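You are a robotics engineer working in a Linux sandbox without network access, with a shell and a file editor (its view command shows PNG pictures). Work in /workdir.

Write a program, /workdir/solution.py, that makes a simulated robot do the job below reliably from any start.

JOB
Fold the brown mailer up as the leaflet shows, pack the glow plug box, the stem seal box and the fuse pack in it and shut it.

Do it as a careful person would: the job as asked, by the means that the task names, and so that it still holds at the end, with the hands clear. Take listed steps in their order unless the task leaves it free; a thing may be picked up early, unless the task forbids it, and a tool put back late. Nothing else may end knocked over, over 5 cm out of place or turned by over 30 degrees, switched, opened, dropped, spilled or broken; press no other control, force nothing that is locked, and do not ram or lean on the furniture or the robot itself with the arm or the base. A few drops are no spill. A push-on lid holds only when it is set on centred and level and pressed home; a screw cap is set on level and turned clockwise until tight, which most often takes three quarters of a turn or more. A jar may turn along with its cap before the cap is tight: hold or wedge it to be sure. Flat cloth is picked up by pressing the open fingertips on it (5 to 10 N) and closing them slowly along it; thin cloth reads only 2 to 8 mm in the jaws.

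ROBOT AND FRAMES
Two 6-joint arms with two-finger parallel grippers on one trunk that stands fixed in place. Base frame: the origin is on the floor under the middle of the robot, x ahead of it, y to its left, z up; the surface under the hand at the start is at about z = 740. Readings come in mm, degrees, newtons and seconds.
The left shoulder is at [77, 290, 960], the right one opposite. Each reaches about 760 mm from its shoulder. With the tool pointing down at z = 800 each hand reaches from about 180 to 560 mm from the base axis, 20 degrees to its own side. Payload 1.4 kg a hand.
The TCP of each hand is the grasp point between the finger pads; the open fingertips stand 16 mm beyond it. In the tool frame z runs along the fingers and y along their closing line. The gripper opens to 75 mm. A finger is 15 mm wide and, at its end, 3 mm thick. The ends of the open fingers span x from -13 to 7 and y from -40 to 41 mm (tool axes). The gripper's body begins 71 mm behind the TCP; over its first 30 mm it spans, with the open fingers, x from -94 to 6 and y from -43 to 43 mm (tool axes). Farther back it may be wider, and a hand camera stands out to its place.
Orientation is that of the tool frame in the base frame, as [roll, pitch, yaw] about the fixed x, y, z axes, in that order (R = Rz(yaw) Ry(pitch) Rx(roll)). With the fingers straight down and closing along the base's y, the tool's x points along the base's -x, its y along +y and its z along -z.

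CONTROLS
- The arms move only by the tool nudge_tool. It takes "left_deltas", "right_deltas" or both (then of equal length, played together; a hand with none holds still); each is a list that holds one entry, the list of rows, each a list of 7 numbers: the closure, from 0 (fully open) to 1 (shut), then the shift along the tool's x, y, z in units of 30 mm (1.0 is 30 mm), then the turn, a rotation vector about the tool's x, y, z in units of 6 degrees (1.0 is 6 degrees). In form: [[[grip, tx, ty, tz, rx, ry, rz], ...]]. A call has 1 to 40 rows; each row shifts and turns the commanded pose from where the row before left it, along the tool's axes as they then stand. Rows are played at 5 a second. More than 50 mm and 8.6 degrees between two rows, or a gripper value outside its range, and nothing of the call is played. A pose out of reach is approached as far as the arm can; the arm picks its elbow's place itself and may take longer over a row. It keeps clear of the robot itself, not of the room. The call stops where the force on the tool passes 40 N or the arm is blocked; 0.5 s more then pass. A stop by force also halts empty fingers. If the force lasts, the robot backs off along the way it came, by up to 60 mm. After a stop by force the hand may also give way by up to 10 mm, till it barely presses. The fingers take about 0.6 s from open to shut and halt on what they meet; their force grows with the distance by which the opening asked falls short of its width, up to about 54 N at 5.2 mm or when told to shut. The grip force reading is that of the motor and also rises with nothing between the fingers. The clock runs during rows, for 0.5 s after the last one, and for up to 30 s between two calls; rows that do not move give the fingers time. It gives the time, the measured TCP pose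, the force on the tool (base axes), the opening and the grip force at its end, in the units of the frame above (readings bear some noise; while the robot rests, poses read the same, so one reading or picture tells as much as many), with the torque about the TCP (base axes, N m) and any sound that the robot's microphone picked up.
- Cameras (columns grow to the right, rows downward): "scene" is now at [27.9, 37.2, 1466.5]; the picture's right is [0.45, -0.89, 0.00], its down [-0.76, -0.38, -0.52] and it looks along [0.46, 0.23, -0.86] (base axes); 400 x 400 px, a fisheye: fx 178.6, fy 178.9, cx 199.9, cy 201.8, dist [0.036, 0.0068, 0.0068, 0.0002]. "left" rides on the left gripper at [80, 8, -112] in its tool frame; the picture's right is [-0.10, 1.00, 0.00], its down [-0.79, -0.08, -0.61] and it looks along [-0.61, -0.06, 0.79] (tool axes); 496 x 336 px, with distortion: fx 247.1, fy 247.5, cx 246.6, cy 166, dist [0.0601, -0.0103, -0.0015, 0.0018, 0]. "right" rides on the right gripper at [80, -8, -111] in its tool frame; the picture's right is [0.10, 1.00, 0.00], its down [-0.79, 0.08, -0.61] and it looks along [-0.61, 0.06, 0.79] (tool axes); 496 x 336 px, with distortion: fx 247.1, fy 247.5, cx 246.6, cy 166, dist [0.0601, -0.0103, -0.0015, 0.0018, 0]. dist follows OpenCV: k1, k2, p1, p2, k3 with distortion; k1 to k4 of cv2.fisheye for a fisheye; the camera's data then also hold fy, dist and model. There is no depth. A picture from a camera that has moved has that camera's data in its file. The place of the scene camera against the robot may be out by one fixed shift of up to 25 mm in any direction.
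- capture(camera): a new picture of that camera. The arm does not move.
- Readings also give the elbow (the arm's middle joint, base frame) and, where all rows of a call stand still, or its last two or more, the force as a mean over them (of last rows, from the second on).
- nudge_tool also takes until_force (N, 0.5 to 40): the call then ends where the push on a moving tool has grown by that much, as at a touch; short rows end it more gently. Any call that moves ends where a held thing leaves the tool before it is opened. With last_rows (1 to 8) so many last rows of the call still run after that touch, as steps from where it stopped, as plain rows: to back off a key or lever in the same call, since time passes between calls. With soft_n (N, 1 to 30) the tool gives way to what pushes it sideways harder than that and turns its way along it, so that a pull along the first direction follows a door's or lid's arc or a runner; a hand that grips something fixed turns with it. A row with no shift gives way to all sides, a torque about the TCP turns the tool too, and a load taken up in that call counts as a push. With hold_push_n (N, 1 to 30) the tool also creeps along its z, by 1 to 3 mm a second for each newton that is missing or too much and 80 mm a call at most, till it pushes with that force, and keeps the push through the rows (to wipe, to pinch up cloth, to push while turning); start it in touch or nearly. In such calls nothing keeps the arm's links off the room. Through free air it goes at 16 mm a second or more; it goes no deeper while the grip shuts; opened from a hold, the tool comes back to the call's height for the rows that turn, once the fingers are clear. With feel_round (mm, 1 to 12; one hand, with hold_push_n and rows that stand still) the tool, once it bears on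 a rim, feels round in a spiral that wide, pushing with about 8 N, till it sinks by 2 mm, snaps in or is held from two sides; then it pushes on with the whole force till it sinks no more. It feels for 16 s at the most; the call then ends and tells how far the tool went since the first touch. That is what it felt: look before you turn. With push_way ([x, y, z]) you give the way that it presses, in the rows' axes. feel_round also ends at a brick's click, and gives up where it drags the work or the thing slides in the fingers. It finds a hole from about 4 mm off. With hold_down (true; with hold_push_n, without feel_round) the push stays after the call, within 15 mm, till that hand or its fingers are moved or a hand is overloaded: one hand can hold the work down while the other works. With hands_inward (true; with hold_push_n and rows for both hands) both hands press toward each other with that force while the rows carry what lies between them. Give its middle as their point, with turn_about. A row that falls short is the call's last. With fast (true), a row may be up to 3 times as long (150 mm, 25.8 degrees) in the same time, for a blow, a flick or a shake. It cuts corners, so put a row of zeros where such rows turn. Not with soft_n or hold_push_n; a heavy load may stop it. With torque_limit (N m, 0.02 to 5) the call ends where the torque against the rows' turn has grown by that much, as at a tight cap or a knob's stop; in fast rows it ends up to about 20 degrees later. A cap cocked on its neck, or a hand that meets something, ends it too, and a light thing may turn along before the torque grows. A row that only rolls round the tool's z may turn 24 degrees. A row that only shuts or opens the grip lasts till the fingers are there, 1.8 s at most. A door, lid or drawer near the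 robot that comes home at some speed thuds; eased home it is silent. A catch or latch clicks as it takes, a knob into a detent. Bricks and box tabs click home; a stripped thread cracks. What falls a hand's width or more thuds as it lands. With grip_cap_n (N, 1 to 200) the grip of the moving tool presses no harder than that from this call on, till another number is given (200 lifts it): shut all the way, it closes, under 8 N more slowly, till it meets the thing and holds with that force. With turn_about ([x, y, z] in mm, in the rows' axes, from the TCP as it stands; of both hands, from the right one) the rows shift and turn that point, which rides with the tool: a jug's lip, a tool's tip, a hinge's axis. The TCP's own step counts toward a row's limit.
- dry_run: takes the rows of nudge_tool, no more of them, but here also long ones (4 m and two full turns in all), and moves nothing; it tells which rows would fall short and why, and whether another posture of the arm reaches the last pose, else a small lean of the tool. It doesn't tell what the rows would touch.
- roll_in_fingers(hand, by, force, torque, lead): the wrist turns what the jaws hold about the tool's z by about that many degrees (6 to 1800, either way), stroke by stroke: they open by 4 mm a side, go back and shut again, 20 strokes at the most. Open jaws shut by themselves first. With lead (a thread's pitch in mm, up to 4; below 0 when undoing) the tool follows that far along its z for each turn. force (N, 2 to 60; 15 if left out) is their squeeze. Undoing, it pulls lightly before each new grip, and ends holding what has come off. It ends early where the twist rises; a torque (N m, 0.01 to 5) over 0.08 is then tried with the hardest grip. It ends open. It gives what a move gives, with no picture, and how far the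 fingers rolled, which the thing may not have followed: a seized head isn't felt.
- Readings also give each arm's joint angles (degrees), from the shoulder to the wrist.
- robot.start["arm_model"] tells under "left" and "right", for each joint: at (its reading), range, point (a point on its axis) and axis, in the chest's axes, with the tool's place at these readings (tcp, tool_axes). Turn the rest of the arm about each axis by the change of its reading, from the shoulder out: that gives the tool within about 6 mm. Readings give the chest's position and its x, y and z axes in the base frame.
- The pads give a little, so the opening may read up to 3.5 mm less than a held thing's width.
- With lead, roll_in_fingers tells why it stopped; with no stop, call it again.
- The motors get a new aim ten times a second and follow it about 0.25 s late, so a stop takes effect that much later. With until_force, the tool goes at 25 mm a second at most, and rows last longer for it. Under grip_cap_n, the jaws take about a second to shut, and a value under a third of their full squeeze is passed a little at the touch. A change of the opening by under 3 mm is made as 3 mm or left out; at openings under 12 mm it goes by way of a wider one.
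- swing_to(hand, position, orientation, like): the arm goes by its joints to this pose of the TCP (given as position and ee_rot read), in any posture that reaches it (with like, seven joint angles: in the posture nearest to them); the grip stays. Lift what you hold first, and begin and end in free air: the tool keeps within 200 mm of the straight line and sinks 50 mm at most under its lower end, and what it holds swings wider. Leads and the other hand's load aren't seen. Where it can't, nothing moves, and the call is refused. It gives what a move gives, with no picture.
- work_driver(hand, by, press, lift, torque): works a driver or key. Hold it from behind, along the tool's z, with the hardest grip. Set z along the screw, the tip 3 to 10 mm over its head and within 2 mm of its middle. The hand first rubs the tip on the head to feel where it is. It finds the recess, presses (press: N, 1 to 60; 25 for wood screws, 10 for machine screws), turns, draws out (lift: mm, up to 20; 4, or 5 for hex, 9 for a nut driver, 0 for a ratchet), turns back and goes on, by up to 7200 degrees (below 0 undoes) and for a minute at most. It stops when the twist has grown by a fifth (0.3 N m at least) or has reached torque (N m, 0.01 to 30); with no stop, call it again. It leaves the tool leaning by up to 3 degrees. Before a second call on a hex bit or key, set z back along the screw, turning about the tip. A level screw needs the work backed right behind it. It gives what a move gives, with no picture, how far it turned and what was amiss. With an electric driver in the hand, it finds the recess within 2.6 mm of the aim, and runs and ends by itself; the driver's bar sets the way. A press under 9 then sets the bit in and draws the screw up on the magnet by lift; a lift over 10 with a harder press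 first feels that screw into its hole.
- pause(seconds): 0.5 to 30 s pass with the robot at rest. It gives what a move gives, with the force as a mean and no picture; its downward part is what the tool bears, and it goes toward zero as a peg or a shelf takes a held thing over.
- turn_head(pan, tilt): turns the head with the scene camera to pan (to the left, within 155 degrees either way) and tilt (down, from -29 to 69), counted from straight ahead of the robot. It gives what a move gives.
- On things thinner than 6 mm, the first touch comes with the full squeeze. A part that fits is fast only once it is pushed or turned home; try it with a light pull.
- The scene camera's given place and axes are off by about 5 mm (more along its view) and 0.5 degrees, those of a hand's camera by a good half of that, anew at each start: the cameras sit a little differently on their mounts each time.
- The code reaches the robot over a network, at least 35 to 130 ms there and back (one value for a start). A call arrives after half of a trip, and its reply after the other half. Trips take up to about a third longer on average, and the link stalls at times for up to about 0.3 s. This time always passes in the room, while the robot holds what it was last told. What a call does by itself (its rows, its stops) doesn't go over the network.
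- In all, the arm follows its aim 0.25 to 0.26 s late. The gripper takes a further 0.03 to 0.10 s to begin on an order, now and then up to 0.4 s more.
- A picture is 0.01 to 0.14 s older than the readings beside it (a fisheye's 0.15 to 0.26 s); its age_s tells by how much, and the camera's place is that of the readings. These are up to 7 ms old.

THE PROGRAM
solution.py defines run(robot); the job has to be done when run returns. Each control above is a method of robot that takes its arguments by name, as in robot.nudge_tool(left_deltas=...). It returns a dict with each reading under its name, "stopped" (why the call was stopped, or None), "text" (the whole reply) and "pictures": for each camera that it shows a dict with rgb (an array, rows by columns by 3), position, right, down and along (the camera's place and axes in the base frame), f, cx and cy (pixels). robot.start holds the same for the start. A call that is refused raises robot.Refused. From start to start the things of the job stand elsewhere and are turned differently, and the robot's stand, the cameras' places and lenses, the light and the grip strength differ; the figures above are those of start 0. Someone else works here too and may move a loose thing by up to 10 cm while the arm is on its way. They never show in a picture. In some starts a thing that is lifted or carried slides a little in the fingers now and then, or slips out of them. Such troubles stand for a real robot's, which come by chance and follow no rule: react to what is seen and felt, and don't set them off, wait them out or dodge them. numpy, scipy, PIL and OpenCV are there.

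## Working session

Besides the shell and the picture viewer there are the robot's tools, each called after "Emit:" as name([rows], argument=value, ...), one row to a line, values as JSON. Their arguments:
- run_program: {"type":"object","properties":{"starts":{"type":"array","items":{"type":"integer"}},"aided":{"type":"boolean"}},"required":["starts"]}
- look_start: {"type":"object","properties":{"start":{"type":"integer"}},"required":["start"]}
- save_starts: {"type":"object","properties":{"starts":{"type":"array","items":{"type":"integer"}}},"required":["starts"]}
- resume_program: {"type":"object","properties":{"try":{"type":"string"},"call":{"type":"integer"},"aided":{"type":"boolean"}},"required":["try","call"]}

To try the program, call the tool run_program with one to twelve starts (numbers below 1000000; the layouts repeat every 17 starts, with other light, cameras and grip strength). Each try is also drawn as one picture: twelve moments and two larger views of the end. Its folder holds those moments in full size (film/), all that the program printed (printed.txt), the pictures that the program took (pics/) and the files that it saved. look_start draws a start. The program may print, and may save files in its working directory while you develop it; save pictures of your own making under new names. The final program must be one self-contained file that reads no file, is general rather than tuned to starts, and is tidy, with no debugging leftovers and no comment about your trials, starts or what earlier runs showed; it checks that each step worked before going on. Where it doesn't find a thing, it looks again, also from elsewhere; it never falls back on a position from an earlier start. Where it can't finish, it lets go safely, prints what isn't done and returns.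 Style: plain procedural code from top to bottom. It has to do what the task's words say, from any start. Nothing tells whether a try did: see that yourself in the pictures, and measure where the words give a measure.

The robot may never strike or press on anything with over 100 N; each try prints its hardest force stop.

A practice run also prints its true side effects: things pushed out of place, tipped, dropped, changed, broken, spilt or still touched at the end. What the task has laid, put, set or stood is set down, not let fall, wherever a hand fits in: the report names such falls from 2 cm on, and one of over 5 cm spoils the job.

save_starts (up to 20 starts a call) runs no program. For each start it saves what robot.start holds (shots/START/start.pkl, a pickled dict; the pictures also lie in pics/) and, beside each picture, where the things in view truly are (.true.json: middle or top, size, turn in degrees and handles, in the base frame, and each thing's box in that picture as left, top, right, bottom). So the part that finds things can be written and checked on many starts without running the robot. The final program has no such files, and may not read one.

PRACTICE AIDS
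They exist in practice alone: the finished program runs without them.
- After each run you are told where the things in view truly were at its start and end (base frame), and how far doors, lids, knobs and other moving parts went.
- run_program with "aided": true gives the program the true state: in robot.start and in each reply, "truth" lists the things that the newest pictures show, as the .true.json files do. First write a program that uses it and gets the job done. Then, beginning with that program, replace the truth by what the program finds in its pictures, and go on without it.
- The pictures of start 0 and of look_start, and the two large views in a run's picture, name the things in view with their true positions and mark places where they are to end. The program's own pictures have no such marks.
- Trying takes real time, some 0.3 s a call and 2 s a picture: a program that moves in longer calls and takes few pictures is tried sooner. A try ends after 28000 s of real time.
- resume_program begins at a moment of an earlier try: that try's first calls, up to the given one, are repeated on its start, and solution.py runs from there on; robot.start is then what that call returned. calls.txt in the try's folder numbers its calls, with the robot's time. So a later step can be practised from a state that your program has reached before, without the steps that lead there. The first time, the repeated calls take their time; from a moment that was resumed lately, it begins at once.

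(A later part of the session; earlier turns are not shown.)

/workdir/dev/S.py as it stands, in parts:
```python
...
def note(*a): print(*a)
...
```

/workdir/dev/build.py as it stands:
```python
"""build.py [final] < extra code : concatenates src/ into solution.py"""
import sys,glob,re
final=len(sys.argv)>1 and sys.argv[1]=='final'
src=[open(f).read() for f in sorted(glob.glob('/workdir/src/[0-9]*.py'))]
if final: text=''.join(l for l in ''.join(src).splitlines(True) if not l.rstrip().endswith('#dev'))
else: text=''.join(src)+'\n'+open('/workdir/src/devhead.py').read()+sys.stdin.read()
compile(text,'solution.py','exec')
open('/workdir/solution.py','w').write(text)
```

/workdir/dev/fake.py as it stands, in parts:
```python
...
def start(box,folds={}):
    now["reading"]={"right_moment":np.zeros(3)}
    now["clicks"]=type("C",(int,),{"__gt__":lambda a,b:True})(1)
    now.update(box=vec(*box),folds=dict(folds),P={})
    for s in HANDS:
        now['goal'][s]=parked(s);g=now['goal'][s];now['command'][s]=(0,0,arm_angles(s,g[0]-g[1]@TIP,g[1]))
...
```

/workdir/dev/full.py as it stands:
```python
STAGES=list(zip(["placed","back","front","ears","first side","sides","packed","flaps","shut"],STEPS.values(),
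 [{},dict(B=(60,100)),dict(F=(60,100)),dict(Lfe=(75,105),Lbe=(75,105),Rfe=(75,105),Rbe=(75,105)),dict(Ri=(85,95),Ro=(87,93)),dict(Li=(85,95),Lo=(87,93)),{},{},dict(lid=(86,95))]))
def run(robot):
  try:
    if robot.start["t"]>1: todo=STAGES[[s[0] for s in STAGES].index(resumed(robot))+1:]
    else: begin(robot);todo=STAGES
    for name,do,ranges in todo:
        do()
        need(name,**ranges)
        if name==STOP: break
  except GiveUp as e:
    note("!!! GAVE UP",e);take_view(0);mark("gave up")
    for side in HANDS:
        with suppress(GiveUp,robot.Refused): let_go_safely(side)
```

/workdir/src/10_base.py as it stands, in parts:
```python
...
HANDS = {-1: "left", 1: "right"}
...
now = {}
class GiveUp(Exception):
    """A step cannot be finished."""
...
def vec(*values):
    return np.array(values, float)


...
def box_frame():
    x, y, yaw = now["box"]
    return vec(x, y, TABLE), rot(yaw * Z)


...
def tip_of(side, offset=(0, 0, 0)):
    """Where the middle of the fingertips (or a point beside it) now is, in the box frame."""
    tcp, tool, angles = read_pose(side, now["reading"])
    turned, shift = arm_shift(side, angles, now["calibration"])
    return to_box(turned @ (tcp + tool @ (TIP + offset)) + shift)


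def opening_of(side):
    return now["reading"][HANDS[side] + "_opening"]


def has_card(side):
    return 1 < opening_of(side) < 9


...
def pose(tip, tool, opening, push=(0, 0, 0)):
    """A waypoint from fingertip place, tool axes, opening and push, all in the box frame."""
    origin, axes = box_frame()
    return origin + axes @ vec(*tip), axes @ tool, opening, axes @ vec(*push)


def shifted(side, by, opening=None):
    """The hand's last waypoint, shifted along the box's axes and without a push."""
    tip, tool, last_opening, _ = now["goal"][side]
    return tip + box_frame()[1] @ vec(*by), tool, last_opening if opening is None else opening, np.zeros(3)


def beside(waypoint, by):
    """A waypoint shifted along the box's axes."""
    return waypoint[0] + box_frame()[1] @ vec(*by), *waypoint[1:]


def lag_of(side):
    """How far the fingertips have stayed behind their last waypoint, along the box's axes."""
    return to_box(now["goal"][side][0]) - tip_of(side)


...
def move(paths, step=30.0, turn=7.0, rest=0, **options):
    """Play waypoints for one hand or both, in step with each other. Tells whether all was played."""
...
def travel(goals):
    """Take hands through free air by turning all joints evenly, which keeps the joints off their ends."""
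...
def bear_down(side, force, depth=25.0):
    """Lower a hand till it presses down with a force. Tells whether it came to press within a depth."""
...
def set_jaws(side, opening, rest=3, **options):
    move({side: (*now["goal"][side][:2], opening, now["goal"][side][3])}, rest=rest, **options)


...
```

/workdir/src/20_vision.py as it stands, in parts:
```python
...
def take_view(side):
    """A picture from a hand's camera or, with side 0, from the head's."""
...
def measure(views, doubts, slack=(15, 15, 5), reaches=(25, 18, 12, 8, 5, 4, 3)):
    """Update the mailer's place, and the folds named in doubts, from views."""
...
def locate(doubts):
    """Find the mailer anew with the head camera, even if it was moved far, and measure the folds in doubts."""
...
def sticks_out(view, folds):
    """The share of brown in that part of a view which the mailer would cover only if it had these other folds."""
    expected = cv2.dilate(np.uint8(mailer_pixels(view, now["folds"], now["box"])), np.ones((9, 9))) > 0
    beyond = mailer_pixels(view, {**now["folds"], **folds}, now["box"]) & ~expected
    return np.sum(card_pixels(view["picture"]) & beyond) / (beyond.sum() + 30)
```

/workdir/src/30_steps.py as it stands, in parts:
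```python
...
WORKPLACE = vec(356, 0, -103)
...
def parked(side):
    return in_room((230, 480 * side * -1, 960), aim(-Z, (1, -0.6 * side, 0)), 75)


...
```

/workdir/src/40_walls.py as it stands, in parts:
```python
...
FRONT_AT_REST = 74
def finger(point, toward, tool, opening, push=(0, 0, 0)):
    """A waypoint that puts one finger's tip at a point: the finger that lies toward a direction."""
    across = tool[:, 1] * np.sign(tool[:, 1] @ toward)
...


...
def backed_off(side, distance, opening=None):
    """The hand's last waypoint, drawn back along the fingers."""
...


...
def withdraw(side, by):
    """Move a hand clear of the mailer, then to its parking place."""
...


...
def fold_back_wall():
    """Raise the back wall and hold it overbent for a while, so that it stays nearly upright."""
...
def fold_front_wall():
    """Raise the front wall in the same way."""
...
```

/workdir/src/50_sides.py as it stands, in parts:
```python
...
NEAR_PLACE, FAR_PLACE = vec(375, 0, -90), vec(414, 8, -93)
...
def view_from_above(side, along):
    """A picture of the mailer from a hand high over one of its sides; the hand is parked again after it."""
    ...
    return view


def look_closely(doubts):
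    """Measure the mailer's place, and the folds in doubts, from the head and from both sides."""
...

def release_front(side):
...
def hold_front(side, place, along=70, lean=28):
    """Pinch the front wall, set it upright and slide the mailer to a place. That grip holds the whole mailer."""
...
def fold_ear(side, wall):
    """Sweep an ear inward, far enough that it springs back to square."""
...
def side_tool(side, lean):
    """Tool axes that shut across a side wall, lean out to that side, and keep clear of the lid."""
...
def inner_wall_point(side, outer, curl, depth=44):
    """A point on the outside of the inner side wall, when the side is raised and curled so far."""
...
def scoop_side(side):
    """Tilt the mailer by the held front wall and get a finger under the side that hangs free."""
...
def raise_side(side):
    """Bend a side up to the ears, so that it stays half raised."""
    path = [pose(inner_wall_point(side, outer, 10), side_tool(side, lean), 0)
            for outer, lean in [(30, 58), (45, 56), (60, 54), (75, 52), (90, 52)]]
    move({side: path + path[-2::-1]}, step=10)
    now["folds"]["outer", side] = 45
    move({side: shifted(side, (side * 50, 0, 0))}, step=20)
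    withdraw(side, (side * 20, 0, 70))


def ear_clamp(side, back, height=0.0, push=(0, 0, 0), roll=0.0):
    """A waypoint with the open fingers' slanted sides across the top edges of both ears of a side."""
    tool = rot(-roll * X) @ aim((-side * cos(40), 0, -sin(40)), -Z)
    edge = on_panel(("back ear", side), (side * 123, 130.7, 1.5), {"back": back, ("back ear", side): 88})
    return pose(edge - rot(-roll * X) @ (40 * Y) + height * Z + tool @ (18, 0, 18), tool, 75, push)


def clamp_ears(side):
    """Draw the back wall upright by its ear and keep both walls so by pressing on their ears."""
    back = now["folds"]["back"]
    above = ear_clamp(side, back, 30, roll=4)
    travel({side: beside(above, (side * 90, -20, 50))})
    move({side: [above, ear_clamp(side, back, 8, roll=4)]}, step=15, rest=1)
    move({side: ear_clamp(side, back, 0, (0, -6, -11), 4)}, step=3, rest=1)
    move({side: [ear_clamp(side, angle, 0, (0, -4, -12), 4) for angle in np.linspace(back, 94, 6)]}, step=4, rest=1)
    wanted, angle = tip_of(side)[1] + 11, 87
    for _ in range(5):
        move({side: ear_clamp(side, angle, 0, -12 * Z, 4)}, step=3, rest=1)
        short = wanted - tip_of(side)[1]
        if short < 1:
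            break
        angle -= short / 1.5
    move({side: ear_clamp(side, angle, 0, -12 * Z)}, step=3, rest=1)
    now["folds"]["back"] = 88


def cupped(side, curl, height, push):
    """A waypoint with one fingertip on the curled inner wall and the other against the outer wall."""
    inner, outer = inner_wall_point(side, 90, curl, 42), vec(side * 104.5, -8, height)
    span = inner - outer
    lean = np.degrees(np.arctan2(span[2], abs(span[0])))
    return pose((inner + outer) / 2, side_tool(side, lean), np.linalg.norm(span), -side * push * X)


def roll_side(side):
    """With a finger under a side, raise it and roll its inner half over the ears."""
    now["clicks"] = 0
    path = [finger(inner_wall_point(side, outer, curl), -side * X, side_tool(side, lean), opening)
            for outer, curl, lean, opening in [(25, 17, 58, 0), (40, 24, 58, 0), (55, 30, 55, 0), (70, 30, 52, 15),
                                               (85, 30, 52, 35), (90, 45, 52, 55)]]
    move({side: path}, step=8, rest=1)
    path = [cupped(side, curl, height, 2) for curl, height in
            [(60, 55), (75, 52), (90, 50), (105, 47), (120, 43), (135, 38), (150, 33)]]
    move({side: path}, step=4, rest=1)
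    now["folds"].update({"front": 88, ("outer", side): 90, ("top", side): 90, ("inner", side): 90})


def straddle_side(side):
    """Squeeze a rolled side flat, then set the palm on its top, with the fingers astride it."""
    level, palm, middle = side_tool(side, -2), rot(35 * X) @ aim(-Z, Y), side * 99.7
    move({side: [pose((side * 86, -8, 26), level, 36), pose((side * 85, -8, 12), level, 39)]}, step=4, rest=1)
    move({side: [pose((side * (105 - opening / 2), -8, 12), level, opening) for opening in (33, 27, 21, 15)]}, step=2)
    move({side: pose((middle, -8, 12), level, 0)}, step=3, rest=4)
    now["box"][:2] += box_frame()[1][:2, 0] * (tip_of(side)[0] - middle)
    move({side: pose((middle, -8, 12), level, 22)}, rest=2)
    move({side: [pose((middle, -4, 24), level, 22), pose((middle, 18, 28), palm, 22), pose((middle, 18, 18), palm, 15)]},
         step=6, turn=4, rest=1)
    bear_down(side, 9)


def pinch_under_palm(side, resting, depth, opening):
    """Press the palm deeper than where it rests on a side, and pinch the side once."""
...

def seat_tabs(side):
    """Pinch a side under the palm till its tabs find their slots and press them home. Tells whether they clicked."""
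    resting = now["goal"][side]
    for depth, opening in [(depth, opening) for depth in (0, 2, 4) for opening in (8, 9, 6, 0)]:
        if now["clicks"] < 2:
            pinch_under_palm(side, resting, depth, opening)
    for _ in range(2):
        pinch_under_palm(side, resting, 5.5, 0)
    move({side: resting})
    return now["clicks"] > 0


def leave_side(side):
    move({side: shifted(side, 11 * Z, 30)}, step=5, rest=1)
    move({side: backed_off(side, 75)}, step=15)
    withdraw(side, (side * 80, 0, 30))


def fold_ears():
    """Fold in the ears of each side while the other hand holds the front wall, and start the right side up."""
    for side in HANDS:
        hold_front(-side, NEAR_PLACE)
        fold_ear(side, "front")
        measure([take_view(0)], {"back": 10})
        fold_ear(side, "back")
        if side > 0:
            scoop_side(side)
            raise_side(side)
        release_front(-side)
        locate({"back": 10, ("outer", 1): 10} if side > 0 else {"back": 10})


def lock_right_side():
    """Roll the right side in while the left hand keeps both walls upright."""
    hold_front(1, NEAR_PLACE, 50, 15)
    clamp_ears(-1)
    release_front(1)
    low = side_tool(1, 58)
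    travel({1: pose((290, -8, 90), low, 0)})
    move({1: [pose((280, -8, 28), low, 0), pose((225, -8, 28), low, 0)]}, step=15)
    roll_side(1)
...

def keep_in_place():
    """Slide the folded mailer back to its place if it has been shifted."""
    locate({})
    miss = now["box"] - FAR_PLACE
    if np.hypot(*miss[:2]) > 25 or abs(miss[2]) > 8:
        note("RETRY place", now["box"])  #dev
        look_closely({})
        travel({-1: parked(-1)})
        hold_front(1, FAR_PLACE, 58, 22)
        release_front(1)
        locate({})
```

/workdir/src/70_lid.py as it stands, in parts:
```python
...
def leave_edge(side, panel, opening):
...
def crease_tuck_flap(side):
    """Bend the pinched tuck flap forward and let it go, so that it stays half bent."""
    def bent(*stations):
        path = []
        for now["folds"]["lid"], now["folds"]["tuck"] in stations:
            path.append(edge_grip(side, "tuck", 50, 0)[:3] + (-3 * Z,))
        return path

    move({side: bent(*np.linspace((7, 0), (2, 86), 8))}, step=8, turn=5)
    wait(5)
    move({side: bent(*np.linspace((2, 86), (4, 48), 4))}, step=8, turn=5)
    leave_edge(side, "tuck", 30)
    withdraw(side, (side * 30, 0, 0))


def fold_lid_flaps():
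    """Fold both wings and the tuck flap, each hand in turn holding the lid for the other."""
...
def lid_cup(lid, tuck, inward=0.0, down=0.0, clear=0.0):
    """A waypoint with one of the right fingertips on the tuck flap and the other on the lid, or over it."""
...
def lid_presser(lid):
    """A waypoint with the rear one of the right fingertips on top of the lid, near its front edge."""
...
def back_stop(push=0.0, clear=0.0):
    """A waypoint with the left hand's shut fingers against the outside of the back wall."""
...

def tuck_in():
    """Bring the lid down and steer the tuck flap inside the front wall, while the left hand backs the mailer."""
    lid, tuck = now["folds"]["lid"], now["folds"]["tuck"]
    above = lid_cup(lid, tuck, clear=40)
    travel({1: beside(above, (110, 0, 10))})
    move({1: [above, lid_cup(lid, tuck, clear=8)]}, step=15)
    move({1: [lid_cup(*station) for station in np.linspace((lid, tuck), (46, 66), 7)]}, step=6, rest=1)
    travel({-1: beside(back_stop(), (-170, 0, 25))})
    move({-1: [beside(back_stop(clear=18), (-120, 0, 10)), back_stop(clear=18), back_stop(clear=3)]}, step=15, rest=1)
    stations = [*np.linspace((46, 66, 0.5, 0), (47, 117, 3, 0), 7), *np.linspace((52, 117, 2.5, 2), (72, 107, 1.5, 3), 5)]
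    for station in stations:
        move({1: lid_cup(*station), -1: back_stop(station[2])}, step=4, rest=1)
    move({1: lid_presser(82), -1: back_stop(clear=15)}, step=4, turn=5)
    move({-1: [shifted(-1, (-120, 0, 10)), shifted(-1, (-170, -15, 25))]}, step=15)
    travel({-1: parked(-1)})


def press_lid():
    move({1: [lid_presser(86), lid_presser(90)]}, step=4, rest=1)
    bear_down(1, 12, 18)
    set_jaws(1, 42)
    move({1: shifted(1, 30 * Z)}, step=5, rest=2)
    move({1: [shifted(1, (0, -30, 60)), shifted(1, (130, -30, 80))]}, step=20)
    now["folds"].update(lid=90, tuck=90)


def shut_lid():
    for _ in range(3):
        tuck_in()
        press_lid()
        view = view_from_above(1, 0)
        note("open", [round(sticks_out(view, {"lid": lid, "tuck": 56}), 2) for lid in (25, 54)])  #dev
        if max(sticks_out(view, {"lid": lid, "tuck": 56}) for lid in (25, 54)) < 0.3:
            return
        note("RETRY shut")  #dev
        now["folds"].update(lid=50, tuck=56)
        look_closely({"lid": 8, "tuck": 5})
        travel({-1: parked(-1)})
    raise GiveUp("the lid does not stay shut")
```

```bash
cd /workdir && ls runs/070_start1755 | grep -v "^view" | head; cat runs/070_start1755/printed.txt | tail -5; cat src/60_pack.py src/35_carry.py src/25_cartons.py
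```

```text
calls.txt
film
film.png
log.txt
marks.pkl
pics
printed.txt
solution.py


# ---------------------------------------------------------------- packing

def berth_of(name, side):
    """A carton's place in the mailer, turned so that the wrist stays on its own side."""
    x, y, turn = BERTHS[name][0]
    origin, axes = box_frame()
    return vec(*(origin + axes @ (x, y, 0))[:2], now["box"][2] + (turn or 90 + 90 * side))


def in_mailer(place):
    return np.all(np.abs(to_box(vec(*place[:2], TABLE))[:2]) < (90, 75))


def put_in(name, place):
    """Take a carton from the table and set it down in the mailer. Tells whether it is seen lying there."""
    _, level, tilt, lean = BERTHS[name]
    side, grip = hand_for(place), (tilt, 0)
    berth = berth_of(name, side)
    outside = berth + box_frame()[1] @ (side * 240, -15, 0)
    done = pick_up(side, name, handier_way(side, place, grip), grip)
    if done:
        way, grip = turning_way(side, outside, grip, 45), (tilt, -side * lean)
        way += [at_carton(stop, grip, 108, 0) for stop in (outside, berth)]
        set_down(side, name, berth, grip, level, way)
        done = lies_at(take_view(side), name, berth, level)
        move({side: at_carton(outside, grip, 130, 75)}, step=25)
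    travel({side: parked(side)})
    return done


def pack_cartons():
    waiting = list(BERTHS)
    for _ in range(10):
        keep_in_place()
        place = where_is(waiting[0])
        if not in_mailer(place) and hard_to_pack(waiting[0], place):
            make_room(waiting)
            place = where_is(waiting[0])
        if in_mailer(place) or put_in(waiting[0], place):
            waiting.pop(0)
        else: note("RETRY pack")  #dev
        if not waiting:
            return
    raise GiveUp(f"the {waiting[0]} could not be put in")


# ---------------------------------------------------------------- carrying cartons

GENTLE = 11.0
# Each carton's place in the box frame (X, Y, turn), the level that it rests on, and the hand's tilt and lean there.
BERTHS = {"stem seal box": ((-26, 0, 90), 3, 30, 0), "fuse pack": ((37, 0, 90), 3, 30, 0),
          "glow plug box": ((6, 7, 0), 20, 15, 14)}


def where_is(name):
    return search(lambda view: find_carton(view, name), name)


def hand_for(place):
    return -1 if place[1] > 0 else 1


def at_carton(place, grip, height, opening, back=0.0):
    """A waypoint with the fingers astride a carton. A grip is a tilt and a lean of the hand."""
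    tilt, lean = grip
    heading = rot(place[2] * Z)
    tool = heading @ rot(lean * X) @ rot(-tilt * Y) @ aim(-Z, X)
    return in_room(vec(place[0], place[1], TABLE + height) + heading @ (4 * X) - back * tool[:, 2], tool, opening)


def grip_room(side, place, grip):
    return min(joint_room(side, at_carton(place, grip, height, 0, back)) for height, back in [(5, 0), (15, 70), (110, 40)])


def handier_way(side, place, grip):
    """A carton's place, counted half a turn round if the hand reaches it more easily so."""
    return max((place, place + 180 * Z), key=lambda way: grip_room(side, way, grip))


def hard_to_pack(name, place):
    side, grip = hand_for(place), (BERTHS[name][2], 0)
    return grip_room(side, handier_way(side, place, grip), grip) < 7


def holds(side, name):
    return abs(opening_of(side) - CARTONS[name][1]) < 5


def pick_up(side, name, place, grip):
    """Look at a carton from close by, take it by its long sides and lift it. Tells whether it is held."""
    travel({side: at_carton(place, grip, 110, 75, 40)})
    move({side: at_carton(place, grip, 15, 75, 70)}, step=20, rest=2)
    place, explained, covered = fit_carton(take_view(side), name, place, (-10, 0, 10))
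    note("carton", name, place, round(explained, 2), round(covered, 2), (truth(name) or {}).get("centre"), (truth(name) or {}).get("yaw"))  #dev
    if explained > 0.15 and covered > 0.8:
        width, slope = CARTONS[name][1], abs(sin(grip[1]))
        move({side: [at_carton(place, grip, 40, 75, 10), at_carton(place, grip, 15 + 38 * slope, 75)]}, step=12, rest=1)
        bear_down(side, 8, 24)
        level = tip_of(side)[2] - 38 * slope
        if level < 11:
            move({side: at_carton(place, grip, level + 2.5 + width / 2 * slope, width + 10)}, rest=2)
            set_jaws(side, 0, 6, grip_cap_n=GENTLE)
            move({side: shifted(side, 14 * Z)}, step=7, rest=1)
            note("held", opening_of(side), level)  #dev
            if holds(side, name):
                return True
            move({side: shifted(side, -14 * Z)}, step=7)
            set_jaws(side, 75, grip_cap_n=200)
    move({side: shifted(side, 70 * Z)}, step=20)
    return False


def set_down(side, name, place, grip, level, way):
    """Carry the held carton along waypoints to a place and set it down there, unless it is lost on the way."""
    for waypoint in way:
        if holds(side, name):
            move({side: waypoint}, step=20, turn=6, rest=1)
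    if holds(side, name):
        move({side: at_carton(place, grip, level + 18 + 20 * abs(sin(grip[1])), 0)}, step=12, rest=1)
        bear_down(side, 8, 26)
        note("set", tip_of(side), opening_of(side), truth(name))  #dev
    set_jaws(side, CARTONS[name][1] + 10, 4, grip_cap_n=200)
    move({side: at_carton(place, grip, 115, CARTONS[name][1] + 10)}, step=20)


def turning_way(side, place, grip, height):
    """Waypoints that take the held carton level to a place, turning it the way that the wrist allows."""
    tip, tool, _, _ = now["goal"][side]
    last_tip, last_tool, _, _ = at_carton(place, grip, height, 0)
    turn = turn_of(last_tool @ tool.T)[2]
    ways = [[in_room((*(tip + share * (last_tip - tip))[:2], last_tip[2]), rot(share * whole * Z) @ tool, 0)
             for share in (0, 0.25, 0.5, 0.75, 1)] for whole in (turn, turn - np.copysign(360, turn))]
    return max(ways, key=lambda way: min(joint_room(side, waypoint) for waypoint in way))


# ---------------------------------------------------------------- finding the cartons

THICK = 17.0
# Length, width, and the colour's direction and least full strength in the plane of warmth and purpleness.
CARTONS = {"stem seal box": (85, 54, -104, 0.12), "fuse pack": (76, 46, -35, 0.15), "glow plug box": (115, 42, 45, 0.19)}


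def oblong(length, width):
    return mirrored([(length / 2, -width / 2), (length / 2, width / 2)])


def carton_cells(name, place):
    return footprint([oblong(*CARTONS[name][:2])], place)


def carton_corners(name, place, level=0.0):
    """The eight corners of a carton that lies flat at x, y and a turn, so high over the table."""
    corners = np.array([(x, y, z) for z in (0, THICK) for x, y in oblong(*CARTONS[name][:2])])
    return corners @ rot(place[2] * Z).T + (place[0], place[1], TABLE + level)


def carton_colour(picture, name):
    """How much each pixel has a carton's colour, from 0 to 1; which pixels are grey; their brightness."""
    warm, purple, light = colours(picture)
    grey = (np.hypot(warm, purple) < 0.12) & (light > 120)
    warm, purple = warm - np.median(warm[grey]), purple - np.median(purple[grey])
    direction, strength = CARTONS[name][2:]
    along = warm * cos(direction) + purple * sin(direction)
    return np.clip(1.8 * along / strength - 0.8, 0, 1) * (along > 0.9 * np.hypot(warm, purple)) * (light > 40), grey, light


def fit_carton(view, name, guess, turns, level=0.0):
    """The place near a guess where a carton's outline covers most of its colour and least of the table.

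    Returns the place, the share of the outline that this explains, and the share of the colour that it covers.
    """
    picture, camera = view["picture"], true_camera(view, now["calibration"])
    own, grey, light = carton_colour(picture, name)
    corners = project(picture, camera, carton_corners(name, guess, level))
    size = np.ptp(corners, axis=0).max()
    left, top = np.int32(np.maximum(corners.mean(0) - size, 0))
    right, bottom = np.int32(np.maximum(corners.mean(0) + size, 0))
    window = np.s_[top:bottom + 1, left:right + 1]
    if own[window].sum() < 10 or not grey[window].any():
        return guess, 0.0, 0.0
    shade = light[window] / np.median(light[window][grey[window]])
    evidence = own[window] - (1 - own[window]) * np.interp(shade, (0.3, 0.5, 1.15, 1.4), (0, 1, 1, 0))
    zoom = 160 / size
    evidence, own = (cv2.resize(np.float32(image), None, fx=zoom, fy=zoom) for image in (evidence, own[window]))

    def covered(place):
        pixels = (project(picture, camera, carton_corners(name, place, level)) - (left, top) + 0.5) * zoom - 0.5
        outline = cv2.convexHull(np.int32(np.clip(pixels, -999, 999) * 16))
        return cv2.fillConvexPoly(np.zeros(own.shape, np.uint8), outline, 1, shift=4)

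    def gain(place):
        return cv2.sumElems(evidence * covered(place))[0]

    best = max((guess + vec(0, 0, turn) for turn in turns), key=gain)
    best = climb(gain, best, (12, 8, 8, 4, 4, 2, 2, 1, 1, 0.5))
    inside = covered(best)
    return best, gain(best) / max(1, inside.sum()), np.sum(own * inside) / own.sum()


def find_carton(view, name, level=0.0):
    """A carton's place from the patches of its colour within reach on the table; None if none fits."""
    own = on_table(view, carton_colour(view["picture"], name)[0], level + 12)
    patches = cv2.morphologyEx(np.uint8(own > 0.5), cv2.MORPH_CLOSE, np.ones((5, 5)))
    count, labels = cv2.connectedComponents(patches)
    best = (0.3, None)
    for label in range(1, count):
        spots = GROUND[labels == label]
        x, y, _ = spots.mean(0)
        if 0.35 < len(spots) * CELL ** 2 / np.prod(CARTONS[name][:2]) < 2.5 and 160 < x < 800 and abs(y) < 640:
            place, explained, covered = fit_carton(view, name, vec(x, y, 0), range(0, 180, 12), level)
            note("  cand", name, place, round(explained, 2), round(covered, 2)) if DEV.get("cand") else 0  #dev
            if explained * covered > best[0]:
                best = explained * covered, place
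    return best[1]


def lies_at(view, name, place, level):
    """Whether a view shows a carton's colour where its top would be at a place."""
    own = carton_colour(view["picture"], name)[0]
    top = project(view["picture"], true_camera(view, now["calibration"]), carton_corners(name, place, level)[4:])
    face = cv2.fillPoly(np.zeros(own.shape, np.uint8), [np.int32(top)], 1)
    return np.sum(own * face) > 0.2 * face.sum() + 20
```

```bash
cd /workdir && python3 - <<'EOF'
import re
p='src/50_sides.py'; s=open(p).read()
def rep(a,b):
    global s
    assert s.count(a)==1,(s.count(a),a)
    s=s.replace(a,b)
rep('''def ear_clamp(side''','''def start_side(side, *hold):
    """Get a side off the table and half raised. The other hand is left holding the front wall."""
    for _ in range(4):
        hold_front(-side, *hold)
        scoop_side(side)
        raise_side(side)
        flat = sticks_out(view_from_above(side, 0), {("outer", side): 0})
        note("flat", flat)  #dev
        if flat < 0.5 and has_card(-side):
            return
        note("RETRY scoop")  #dev
        release_front(-side)
        now["folds"]["outer", side] = 0 if flat >= 0.5 else 40
        locate({"back": 10})
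    raise GiveUp(f"the {HANDS[side]} side could not be raised")


def ear_clamp(side''')
rep('''    now["folds"]["outer", side] = 45
''','''    now["folds"]["outer", side] = 40
''')
rep("wanted, angle = tip_of(side)[1] + 11, 87","wanted, angle = tip_of(side)[1] + 8.5, 89")
rep('''def cupped(side, curl, height, push):
    """A waypoint with one fingertip on the curled inner wall and the other against the outer wall."""
    inner, outer = inner_wall_point(side, 90, curl, 42), vec(side * 104.5, -8, height)
''','''def cupped(side, curl, height):
    """A waypoint with one fingertip on the curled inner wall and the other near or against the outer wall."""
    gap, push = np.interp(curl, (45, 100), (9, 0)), np.interp(curl, (75, 105), (0, 2))
    inner, outer = inner_wall_point(side, 90, curl, 42), vec(side * (104.5 + gap), -8, height)
''')
a=s.index('def roll_side'); b=s.index('def straddle_side')
s=s[:a]+'''def roll_side(side):
    """Raise a half raised side and roll its inner half over the ears. Tells whether it went without a jam."""
    now["clicks"], low = 0, side_tool(side, 58)
    under = [pose((side * 290, -8, 90), low, 0), pose((side * 280, -8, 28), low, 0), pose((side * 225, -8, 28), low, 0)]
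    rising = [finger(inner_wall_point(side, outer, curl), -side * X, side_tool(side, lean), opening)
              for outer, curl, lean, opening in [(25, 17, 58, 0), (40, 24, 58, 0), (55, 30, 55, 12), (70, 30, 52, 32),
                                                 (85, 30, 50, 52), (90, 45, 47, 62)]]
    curling = [cupped(side, curl, height) for curl, height in
               [(60, 55), (75, 52), (90, 50), (105, 47), (120, 43), (135, 38), (150, 33)]]
    travel({side: under[0]})
    move({side: under[1:]}, step=15)
    move({side: rising}, step=8, rest=1)
    move({side: curling[:3]}, step=4, rest=1)
    if move({side: curling[3:]}, step=4, rest=1) and lag_of(side)[2] > -14:
        now["folds"].update({"front": 88, ("outer", side): 90, ("top", side): 90, ("inner", side): 90})
        return True
    note("RETRY roll")  #dev
    move({side: [curling[0], *rising[:0:-1]]}, step=10)
    withdraw(side, (side * 70, 0, 40))
    return False


'''+s[b:]
a=s.index('def seat_tabs')
s=s[:a]+'''def seat_tabs(side):
    """Pinch a side under the palm till its tabs find their slots, and press them home."""
    resting = now["goal"][side]
    for _ in range(3):
        for depth, opening in [(depth, opening) for depth in (0.5, 2.5, 4.5) for opening in (8, 9, 6, 0)]:
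            if now["clicks"] < 2:
                pinch_under_palm(side, resting, depth, opening)
        for depth in (6, 8.5):
            pinch_under_palm(side, resting, depth, 0)
        if now["clicks"]:
            move({side: [resting, beside(resting[:2] + (30, resting[3]), 11 * Z)]}, step=5, rest=1)
            move({side: backed_off(side, 75)}, step=15)
            withdraw(side, (side * 80, 0, 30))
            return
        note("RETRY seat")  #dev
    raise GiveUp(f"the tabs of the {HANDS[side]} side do not click in")


def fold_ears():
    """Fold in the ears of each side while the other hand holds the front wall."""
    for side in HANDS:
        hold_front(-side, NEAR_PLACE)
        fold_ear(side, "front")
        measure([take_view(0)], {"back": 10})
        fold_ear(side, "back")
        release_front(-side)
        locate({"back": 10})


def release_ears():
    move({-1: [shifted(-1, (-2, -2, 10)), shifted(-1, (-12, -8, 24))]}, step=8)
    withdraw(-1, (-80, -15, 40))


def lock_right_side():
    """Roll the right side in while the left hand keeps both walls upright, and lock it."""
    start_side(1, NEAR_PLACE)
    release_front(-1)
    for _ in range(3):
        locate({"back": 10, ("outer", 1): 10})
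        hold_front(1, NEAR_PLACE, 50, 15)
        clamp_ears(-1)
        release_front(1)
        if roll_side(1):
            straddle_side(1)
            release_ears()
            seat_tabs(1)
            locate({"back": 5})
            return
        release_ears()
        now["folds"].update(front=FRONT_AT_REST, back=60)
    raise GiveUp("the right side could not be rolled in")


def lock_left_side():
    start_side(-1, FAR_PLACE, 58, 22)
    if not any(roll_side(-1) for _ in range(3)):
        raise GiveUp("the left side could not be rolled in")
    straddle_side(-1)
    release_front(1)
    seat_tabs(-1)
    locate({"back": 5})


'''+s[s.index('def keep_in_place'):]
rep('''    now["box"][:2] += box_frame()[1][:2, 0] * (tip_of(side)[0] - middle)
''','''    if not 4 < opening_of(side) < 13:
        raise GiveUp(f"the {HANDS[side]} side is not between the fingers")
    now["box"][:2] += box_frame()[1][:2, 0] * (tip_of(side)[0] - middle)
''')
open(p,'w').write(s)

p='src/70_lid.py'; s=open(p).read()
rep('''    leave_edge(side, "tuck", 30)
    withdraw(side, (side * 30, 0, 0))
''','''    leave_edge(side, "tuck", 30)
    withdraw(side, (side * 30, 0, 0))
    now["folds"].update(lid=2, tuck=49)
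''')
a=s.index('def tuck_in')
s=s[:a]+'''def tuck_in():
    """Bring the lid down and steer the tuck flap inside the front wall, while the left hand backs the mailer.

    Tells whether both hands could keep to their ways; if they can't, the lid is brought no lower.
    """
    lid, tuck = now["folds"]["lid"], now["folds"]["tuck"]
    above = lid_cup(lid, tuck, clear=40)
    travel({1: beside(above, (110, 0, 10))})
    move({1: [above, lid_cup(lid, tuck, clear=20)]}, step=15, rest=1)
    move({1: beside(lid_cup(lid, tuck, clear=4), lag_of(1) * (1, 1, 0))}, step=8, rest=1)
    move({1: [lid_cup(*station) for station in np.linspace((lid, tuck), (46, 63), 7)[1:]]}, step=6, rest=1)
    travel({-1: beside(back_stop(), (-170, 0, 25))})
    move({-1: [beside(back_stop(clear=18), (-120, 0, 10)), back_stop(clear=18), back_stop(clear=3)]}, step=15, rest=1)
    stations = [*np.linspace((46, 66, 0.5, 0), (47, 117, 3, 0), 7), *np.linspace((52, 117, 2.5, 2), (72, 107, 1.5, 3), 5)]
    while stations and max(np.abs(lag_of(side)).max() for side in HANDS) < 11:
        move({1: lid_cup(*stations[0]), -1: back_stop(stations.pop(0)[2])}, step=4, rest=1)
    move({1: now["goal"][1] if stations else lid_presser(82), -1: back_stop(clear=15)}, step=4, turn=5)
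    move({-1: [shifted(-1, (-120, 0, 10)), shifted(-1, (-170, -15, 25))]}, step=15)
    travel({-1: parked(-1)})
    return not stations


def leave_lid():
    move({1: shifted(1, 30 * Z, 50)}, step=5, rest=2)
    move({1: [shifted(1, (0, -30, 60)), shifted(1, (130, -30, 80))]}, step=20)


def press_lid():
    """Press the lid home. Tells whether it is seen to stay shut."""
    move({1: [lid_presser(86), lid_presser(90)]}, step=4, rest=1)
    bear_down(1, 12, 18)
    set_jaws(1, 42)
    leave_lid()
    now["folds"].update(lid=90, tuck=90)
    view = view_from_above(1, 0)
    note("open", [round(sticks_out(view, {"lid": lid, "tuck": 56}), 2) for lid in (25, 54)])  #dev
    return max(sticks_out(view, {"lid": lid, "tuck": 56}) for lid in (25, 54)) < 0.3


def shut_lid():
    for _ in range(4):
        if not tuck_in():
            leave_lid()
            travel({1: parked(1)})
            now["folds"].update(lid=22, tuck=55)
        elif press_lid():
            return
        else:
            now["folds"].update(lid=52, tuck=52)
        note("RETRY shut")  #dev
        look_closely({"lid": 10, "tuck": 6})
        travel({-1: parked(-1)})
    raise GiveUp("the lid does not stay shut")
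'''
open(p,'w').write(s)
EOF
cat dev/tall.py; cat dev/S.py | head -30
```

```text
import fake,S,sys
from fake import *
def sl(r): now['box']=r[-1].copy()
S.slide_mailer=sl;S.sticks_out=lambda *a:0;S.seat_tabs=lambda s:True
start(WORKPLACE)
fold_back_wall();now['folds'].update({'back':68,('back ear',1):0,('back ear',-1):0});fold_front_wall();now['folds'].update({'front':75,('front ear',1):0});now['box']=vec(372,0,-91)
print('-- ears');fold_ears();now['folds']['back']=55;print('-- right');lock_right_side();print('-- left');lock_left_side();print('-- flaps');fold_lid_flaps();now['folds'].update(lid=4,tuck=48)
_tp=S.lid_cup
def tp(l,t,*a,**k):
    r=_tp(l,t,*a,**k);now['folds'].update(lid=l,tuck=t);return r
S.lid_cup=tp
print('-- shut');shut_lid()
"""offline access to the sources"""
import glob,pickle
for _f in sorted(glob.glob('/workdir/src/[0-9]*.py'))+['/workdir/src/devhead.py']: exec(compile(open(_f).read(),_f,'exec'))
def note(*a): print(*a)
_S0=pickle.load(open('/workdir/shots/0/start.pkl','rb'))
now.update(arm_model=_S0['arm_model'],chest=vec(0,0,960),calibration=FIRST_GUESS,doubt=FIRST_DOUBT,box=vec(410,0,-90),goal={},command={},folds={})
```

```bash
cd /workdir && python3 - <<'EOF'
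p='src/70_lid.py'; s=open(p).read()
a='''        move({1: lid_cup(*stations[0]), -1: back_stop(stations.pop(0)[2])}, step=4, rest=1)
'''
assert a in s
s=s.replace(a,'''        station = stations.pop(0)
        move({1: lid_cup(*station), -1: back_stop(station[2])}, step=4, rest=1)
''')
open(p,'w').write(s)
p='src/50_sides.py'; s=open(p).read()
a='''            move({side: [resting, beside(resting[:2] + (30, resting[3]), 11 * Z)]}, step=5, rest=1)
'''
assert a in s
s=s.replace(a,'''            move({side: resting})
            move({side: shifted(side, 11 * Z, 30)}, step=5, rest=1)
''')
open(p,'w').write(s)
EOF
cat > dev/tall.py <<'EOF'
import fake,S,sys
from fake import *
def sl(r): now['box']=r[-1].copy()
S.slide_mailer=sl;S.sticks_out=lambda *a:0
S.pinch_under_palm=lambda *a:now.update(clicks=2)
start(WORKPLACE)
fold_back_wall();now['folds'].update({'back':68,('back ear',1):0,('back ear',-1):0});fold_front_wall();now['folds'].update({'front':75,('front ear',1):0});now['box']=vec(372,0,-91)
print('-- ears');fold_ears();now['folds']['back']=55;print('-- right');lock_right_side();print('-- left');lock_left_side();print('-- flaps');fold_lid_flaps()
_tp=S.lid_cup
def tp(l,t,*a,**k):
    r=_tp(l,t,*a,**k);now['folds'].update(lid=l,tuck=t);return r
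S.lid_cup=tp
print('-- shut');shut_lid()
EOF
cd dev && python3 tall.py 2>&1 | awk '/-- right/{f=1} f' | cut -c1-170 | uniq | head -120
```

```text
-- right
set_jaws:300  l front:5fin-
hold_front:51  l front:5fin+
scoop_side:109  l front:5fin-
clamp_ears:153  l back ear-:5fin-
clamp_ears:156  l back ear-:4fin-
clamp_ears:161  l back ear-:5fin-
roll_side:185  r inner+:1fin-
roll_side:187  r front ear+:4fin-
straddle_side:199  r front ear+:0fin- outer+:0fin- top+:0fin- inner+:4fin- back ear+:1fin-
straddle_side:200  r front ear+:0fin- back ear+:0fin- outer+:0fin- top+:0fin- inner+:5fin-
straddle_side:201  r front ear+:1fin- back ear+:0fin- outer+:2fin- top+:0fin- inner+:0fin-
straddle_side:205  r front ear+:1fin- back ear+:2fin- outer+:4fin- top+:4body inner+:5body
straddle_side:206  r front ear+:0fin- back ear+:0fin- outer+:3body top+:1body inner+:3fin+
release_ears:249  l wing-:2fin-
seat_tabs:228  r front ear+:0fin- back ear+:0fin- outer+:3body top+:1body inner+:3fin+
seat_tabs:229  r top+:6body
-- left
roll_side:185  l inner-:1fin+
roll_side:187  l front ear-:5fin+
straddle_side:199  l front ear-:0fin+ outer-:0fin+ top-:0fin+ inner-:4fin+ back ear-:1fin+ gap47
straddle_side:200  l front ear-:0fin+ back ear-:0fin+ outer-:0fin+ top-:0fin+ inner-:5fin+
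straddle_side:201  l front ear-:1fin+ back ear-:0fin+ outer-:2fin+ top-:0fin- inner-:0fin-
straddle_side:205  l front ear-:1fin+ back ear-:2fin+ outer-:4fin+ top-:4body inner-:5body
straddle_side:206  l front ear-:0fin+ back ear-:0fin+ outer-:3body top-:1body inner-:3fin-
seat_tabs:228  l front ear-:0fin+ back ear-:0fin+ outer-:3body top-:1body inner-:3fin-
seat_tabs:229  l top-:6body
-- flaps
pinch_edge:21  r wing+:4body
set_jaws:300  r wing+:0fin-
hold_lid:36  r wing+:0fin-
fold_wing:58  l wing-:0body
fold_wing:59  l wing-:0body
set_jaws:300  l lid:0fin- wing-:0fin-
set_jaws:300  l wing-:0body
leave_edge:28  l wing-:6body
pinch_edge:20  l m8j3
set_jaws:300  l tuck:0fin-
hold_lid:36  l tuck:0fin-
set_jaws:300  r wing+:4body
fold_wing:57  r m7j5
fold_wing:58  r m8j5 wing+:0body
fold_wing:59  r m7j5 wing+:0body
set_jaws:300  r m7j5 lid:0fin- wing+:0fin-
set_jaws:300  r m7j5 wing+:0body
leave_edge:28  r wing+:6body
crease_tuck_flap:78  l m5j3 tuck:0fin+
crease_tuck_flap:80  l m5j3 tuck:0fin-
-- shut
tuck_in:135  l back:2fin- lid:2body
tuck_in:139  l back:0fin- lid:0fin-
tuck_in:140  l back:1fin- lid:2fin-
press_lid:153  r lid:0fin- tuck:2fin-
set_jaws:300  r lid:0fin- tuck:2fin-
leave_lid:147  r lid:5fin-
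```

```bash
cd /workdir && (echo 'STOP=None'; cat dev/full.py) | python3 dev/build.py
```

```text
(no output)
```

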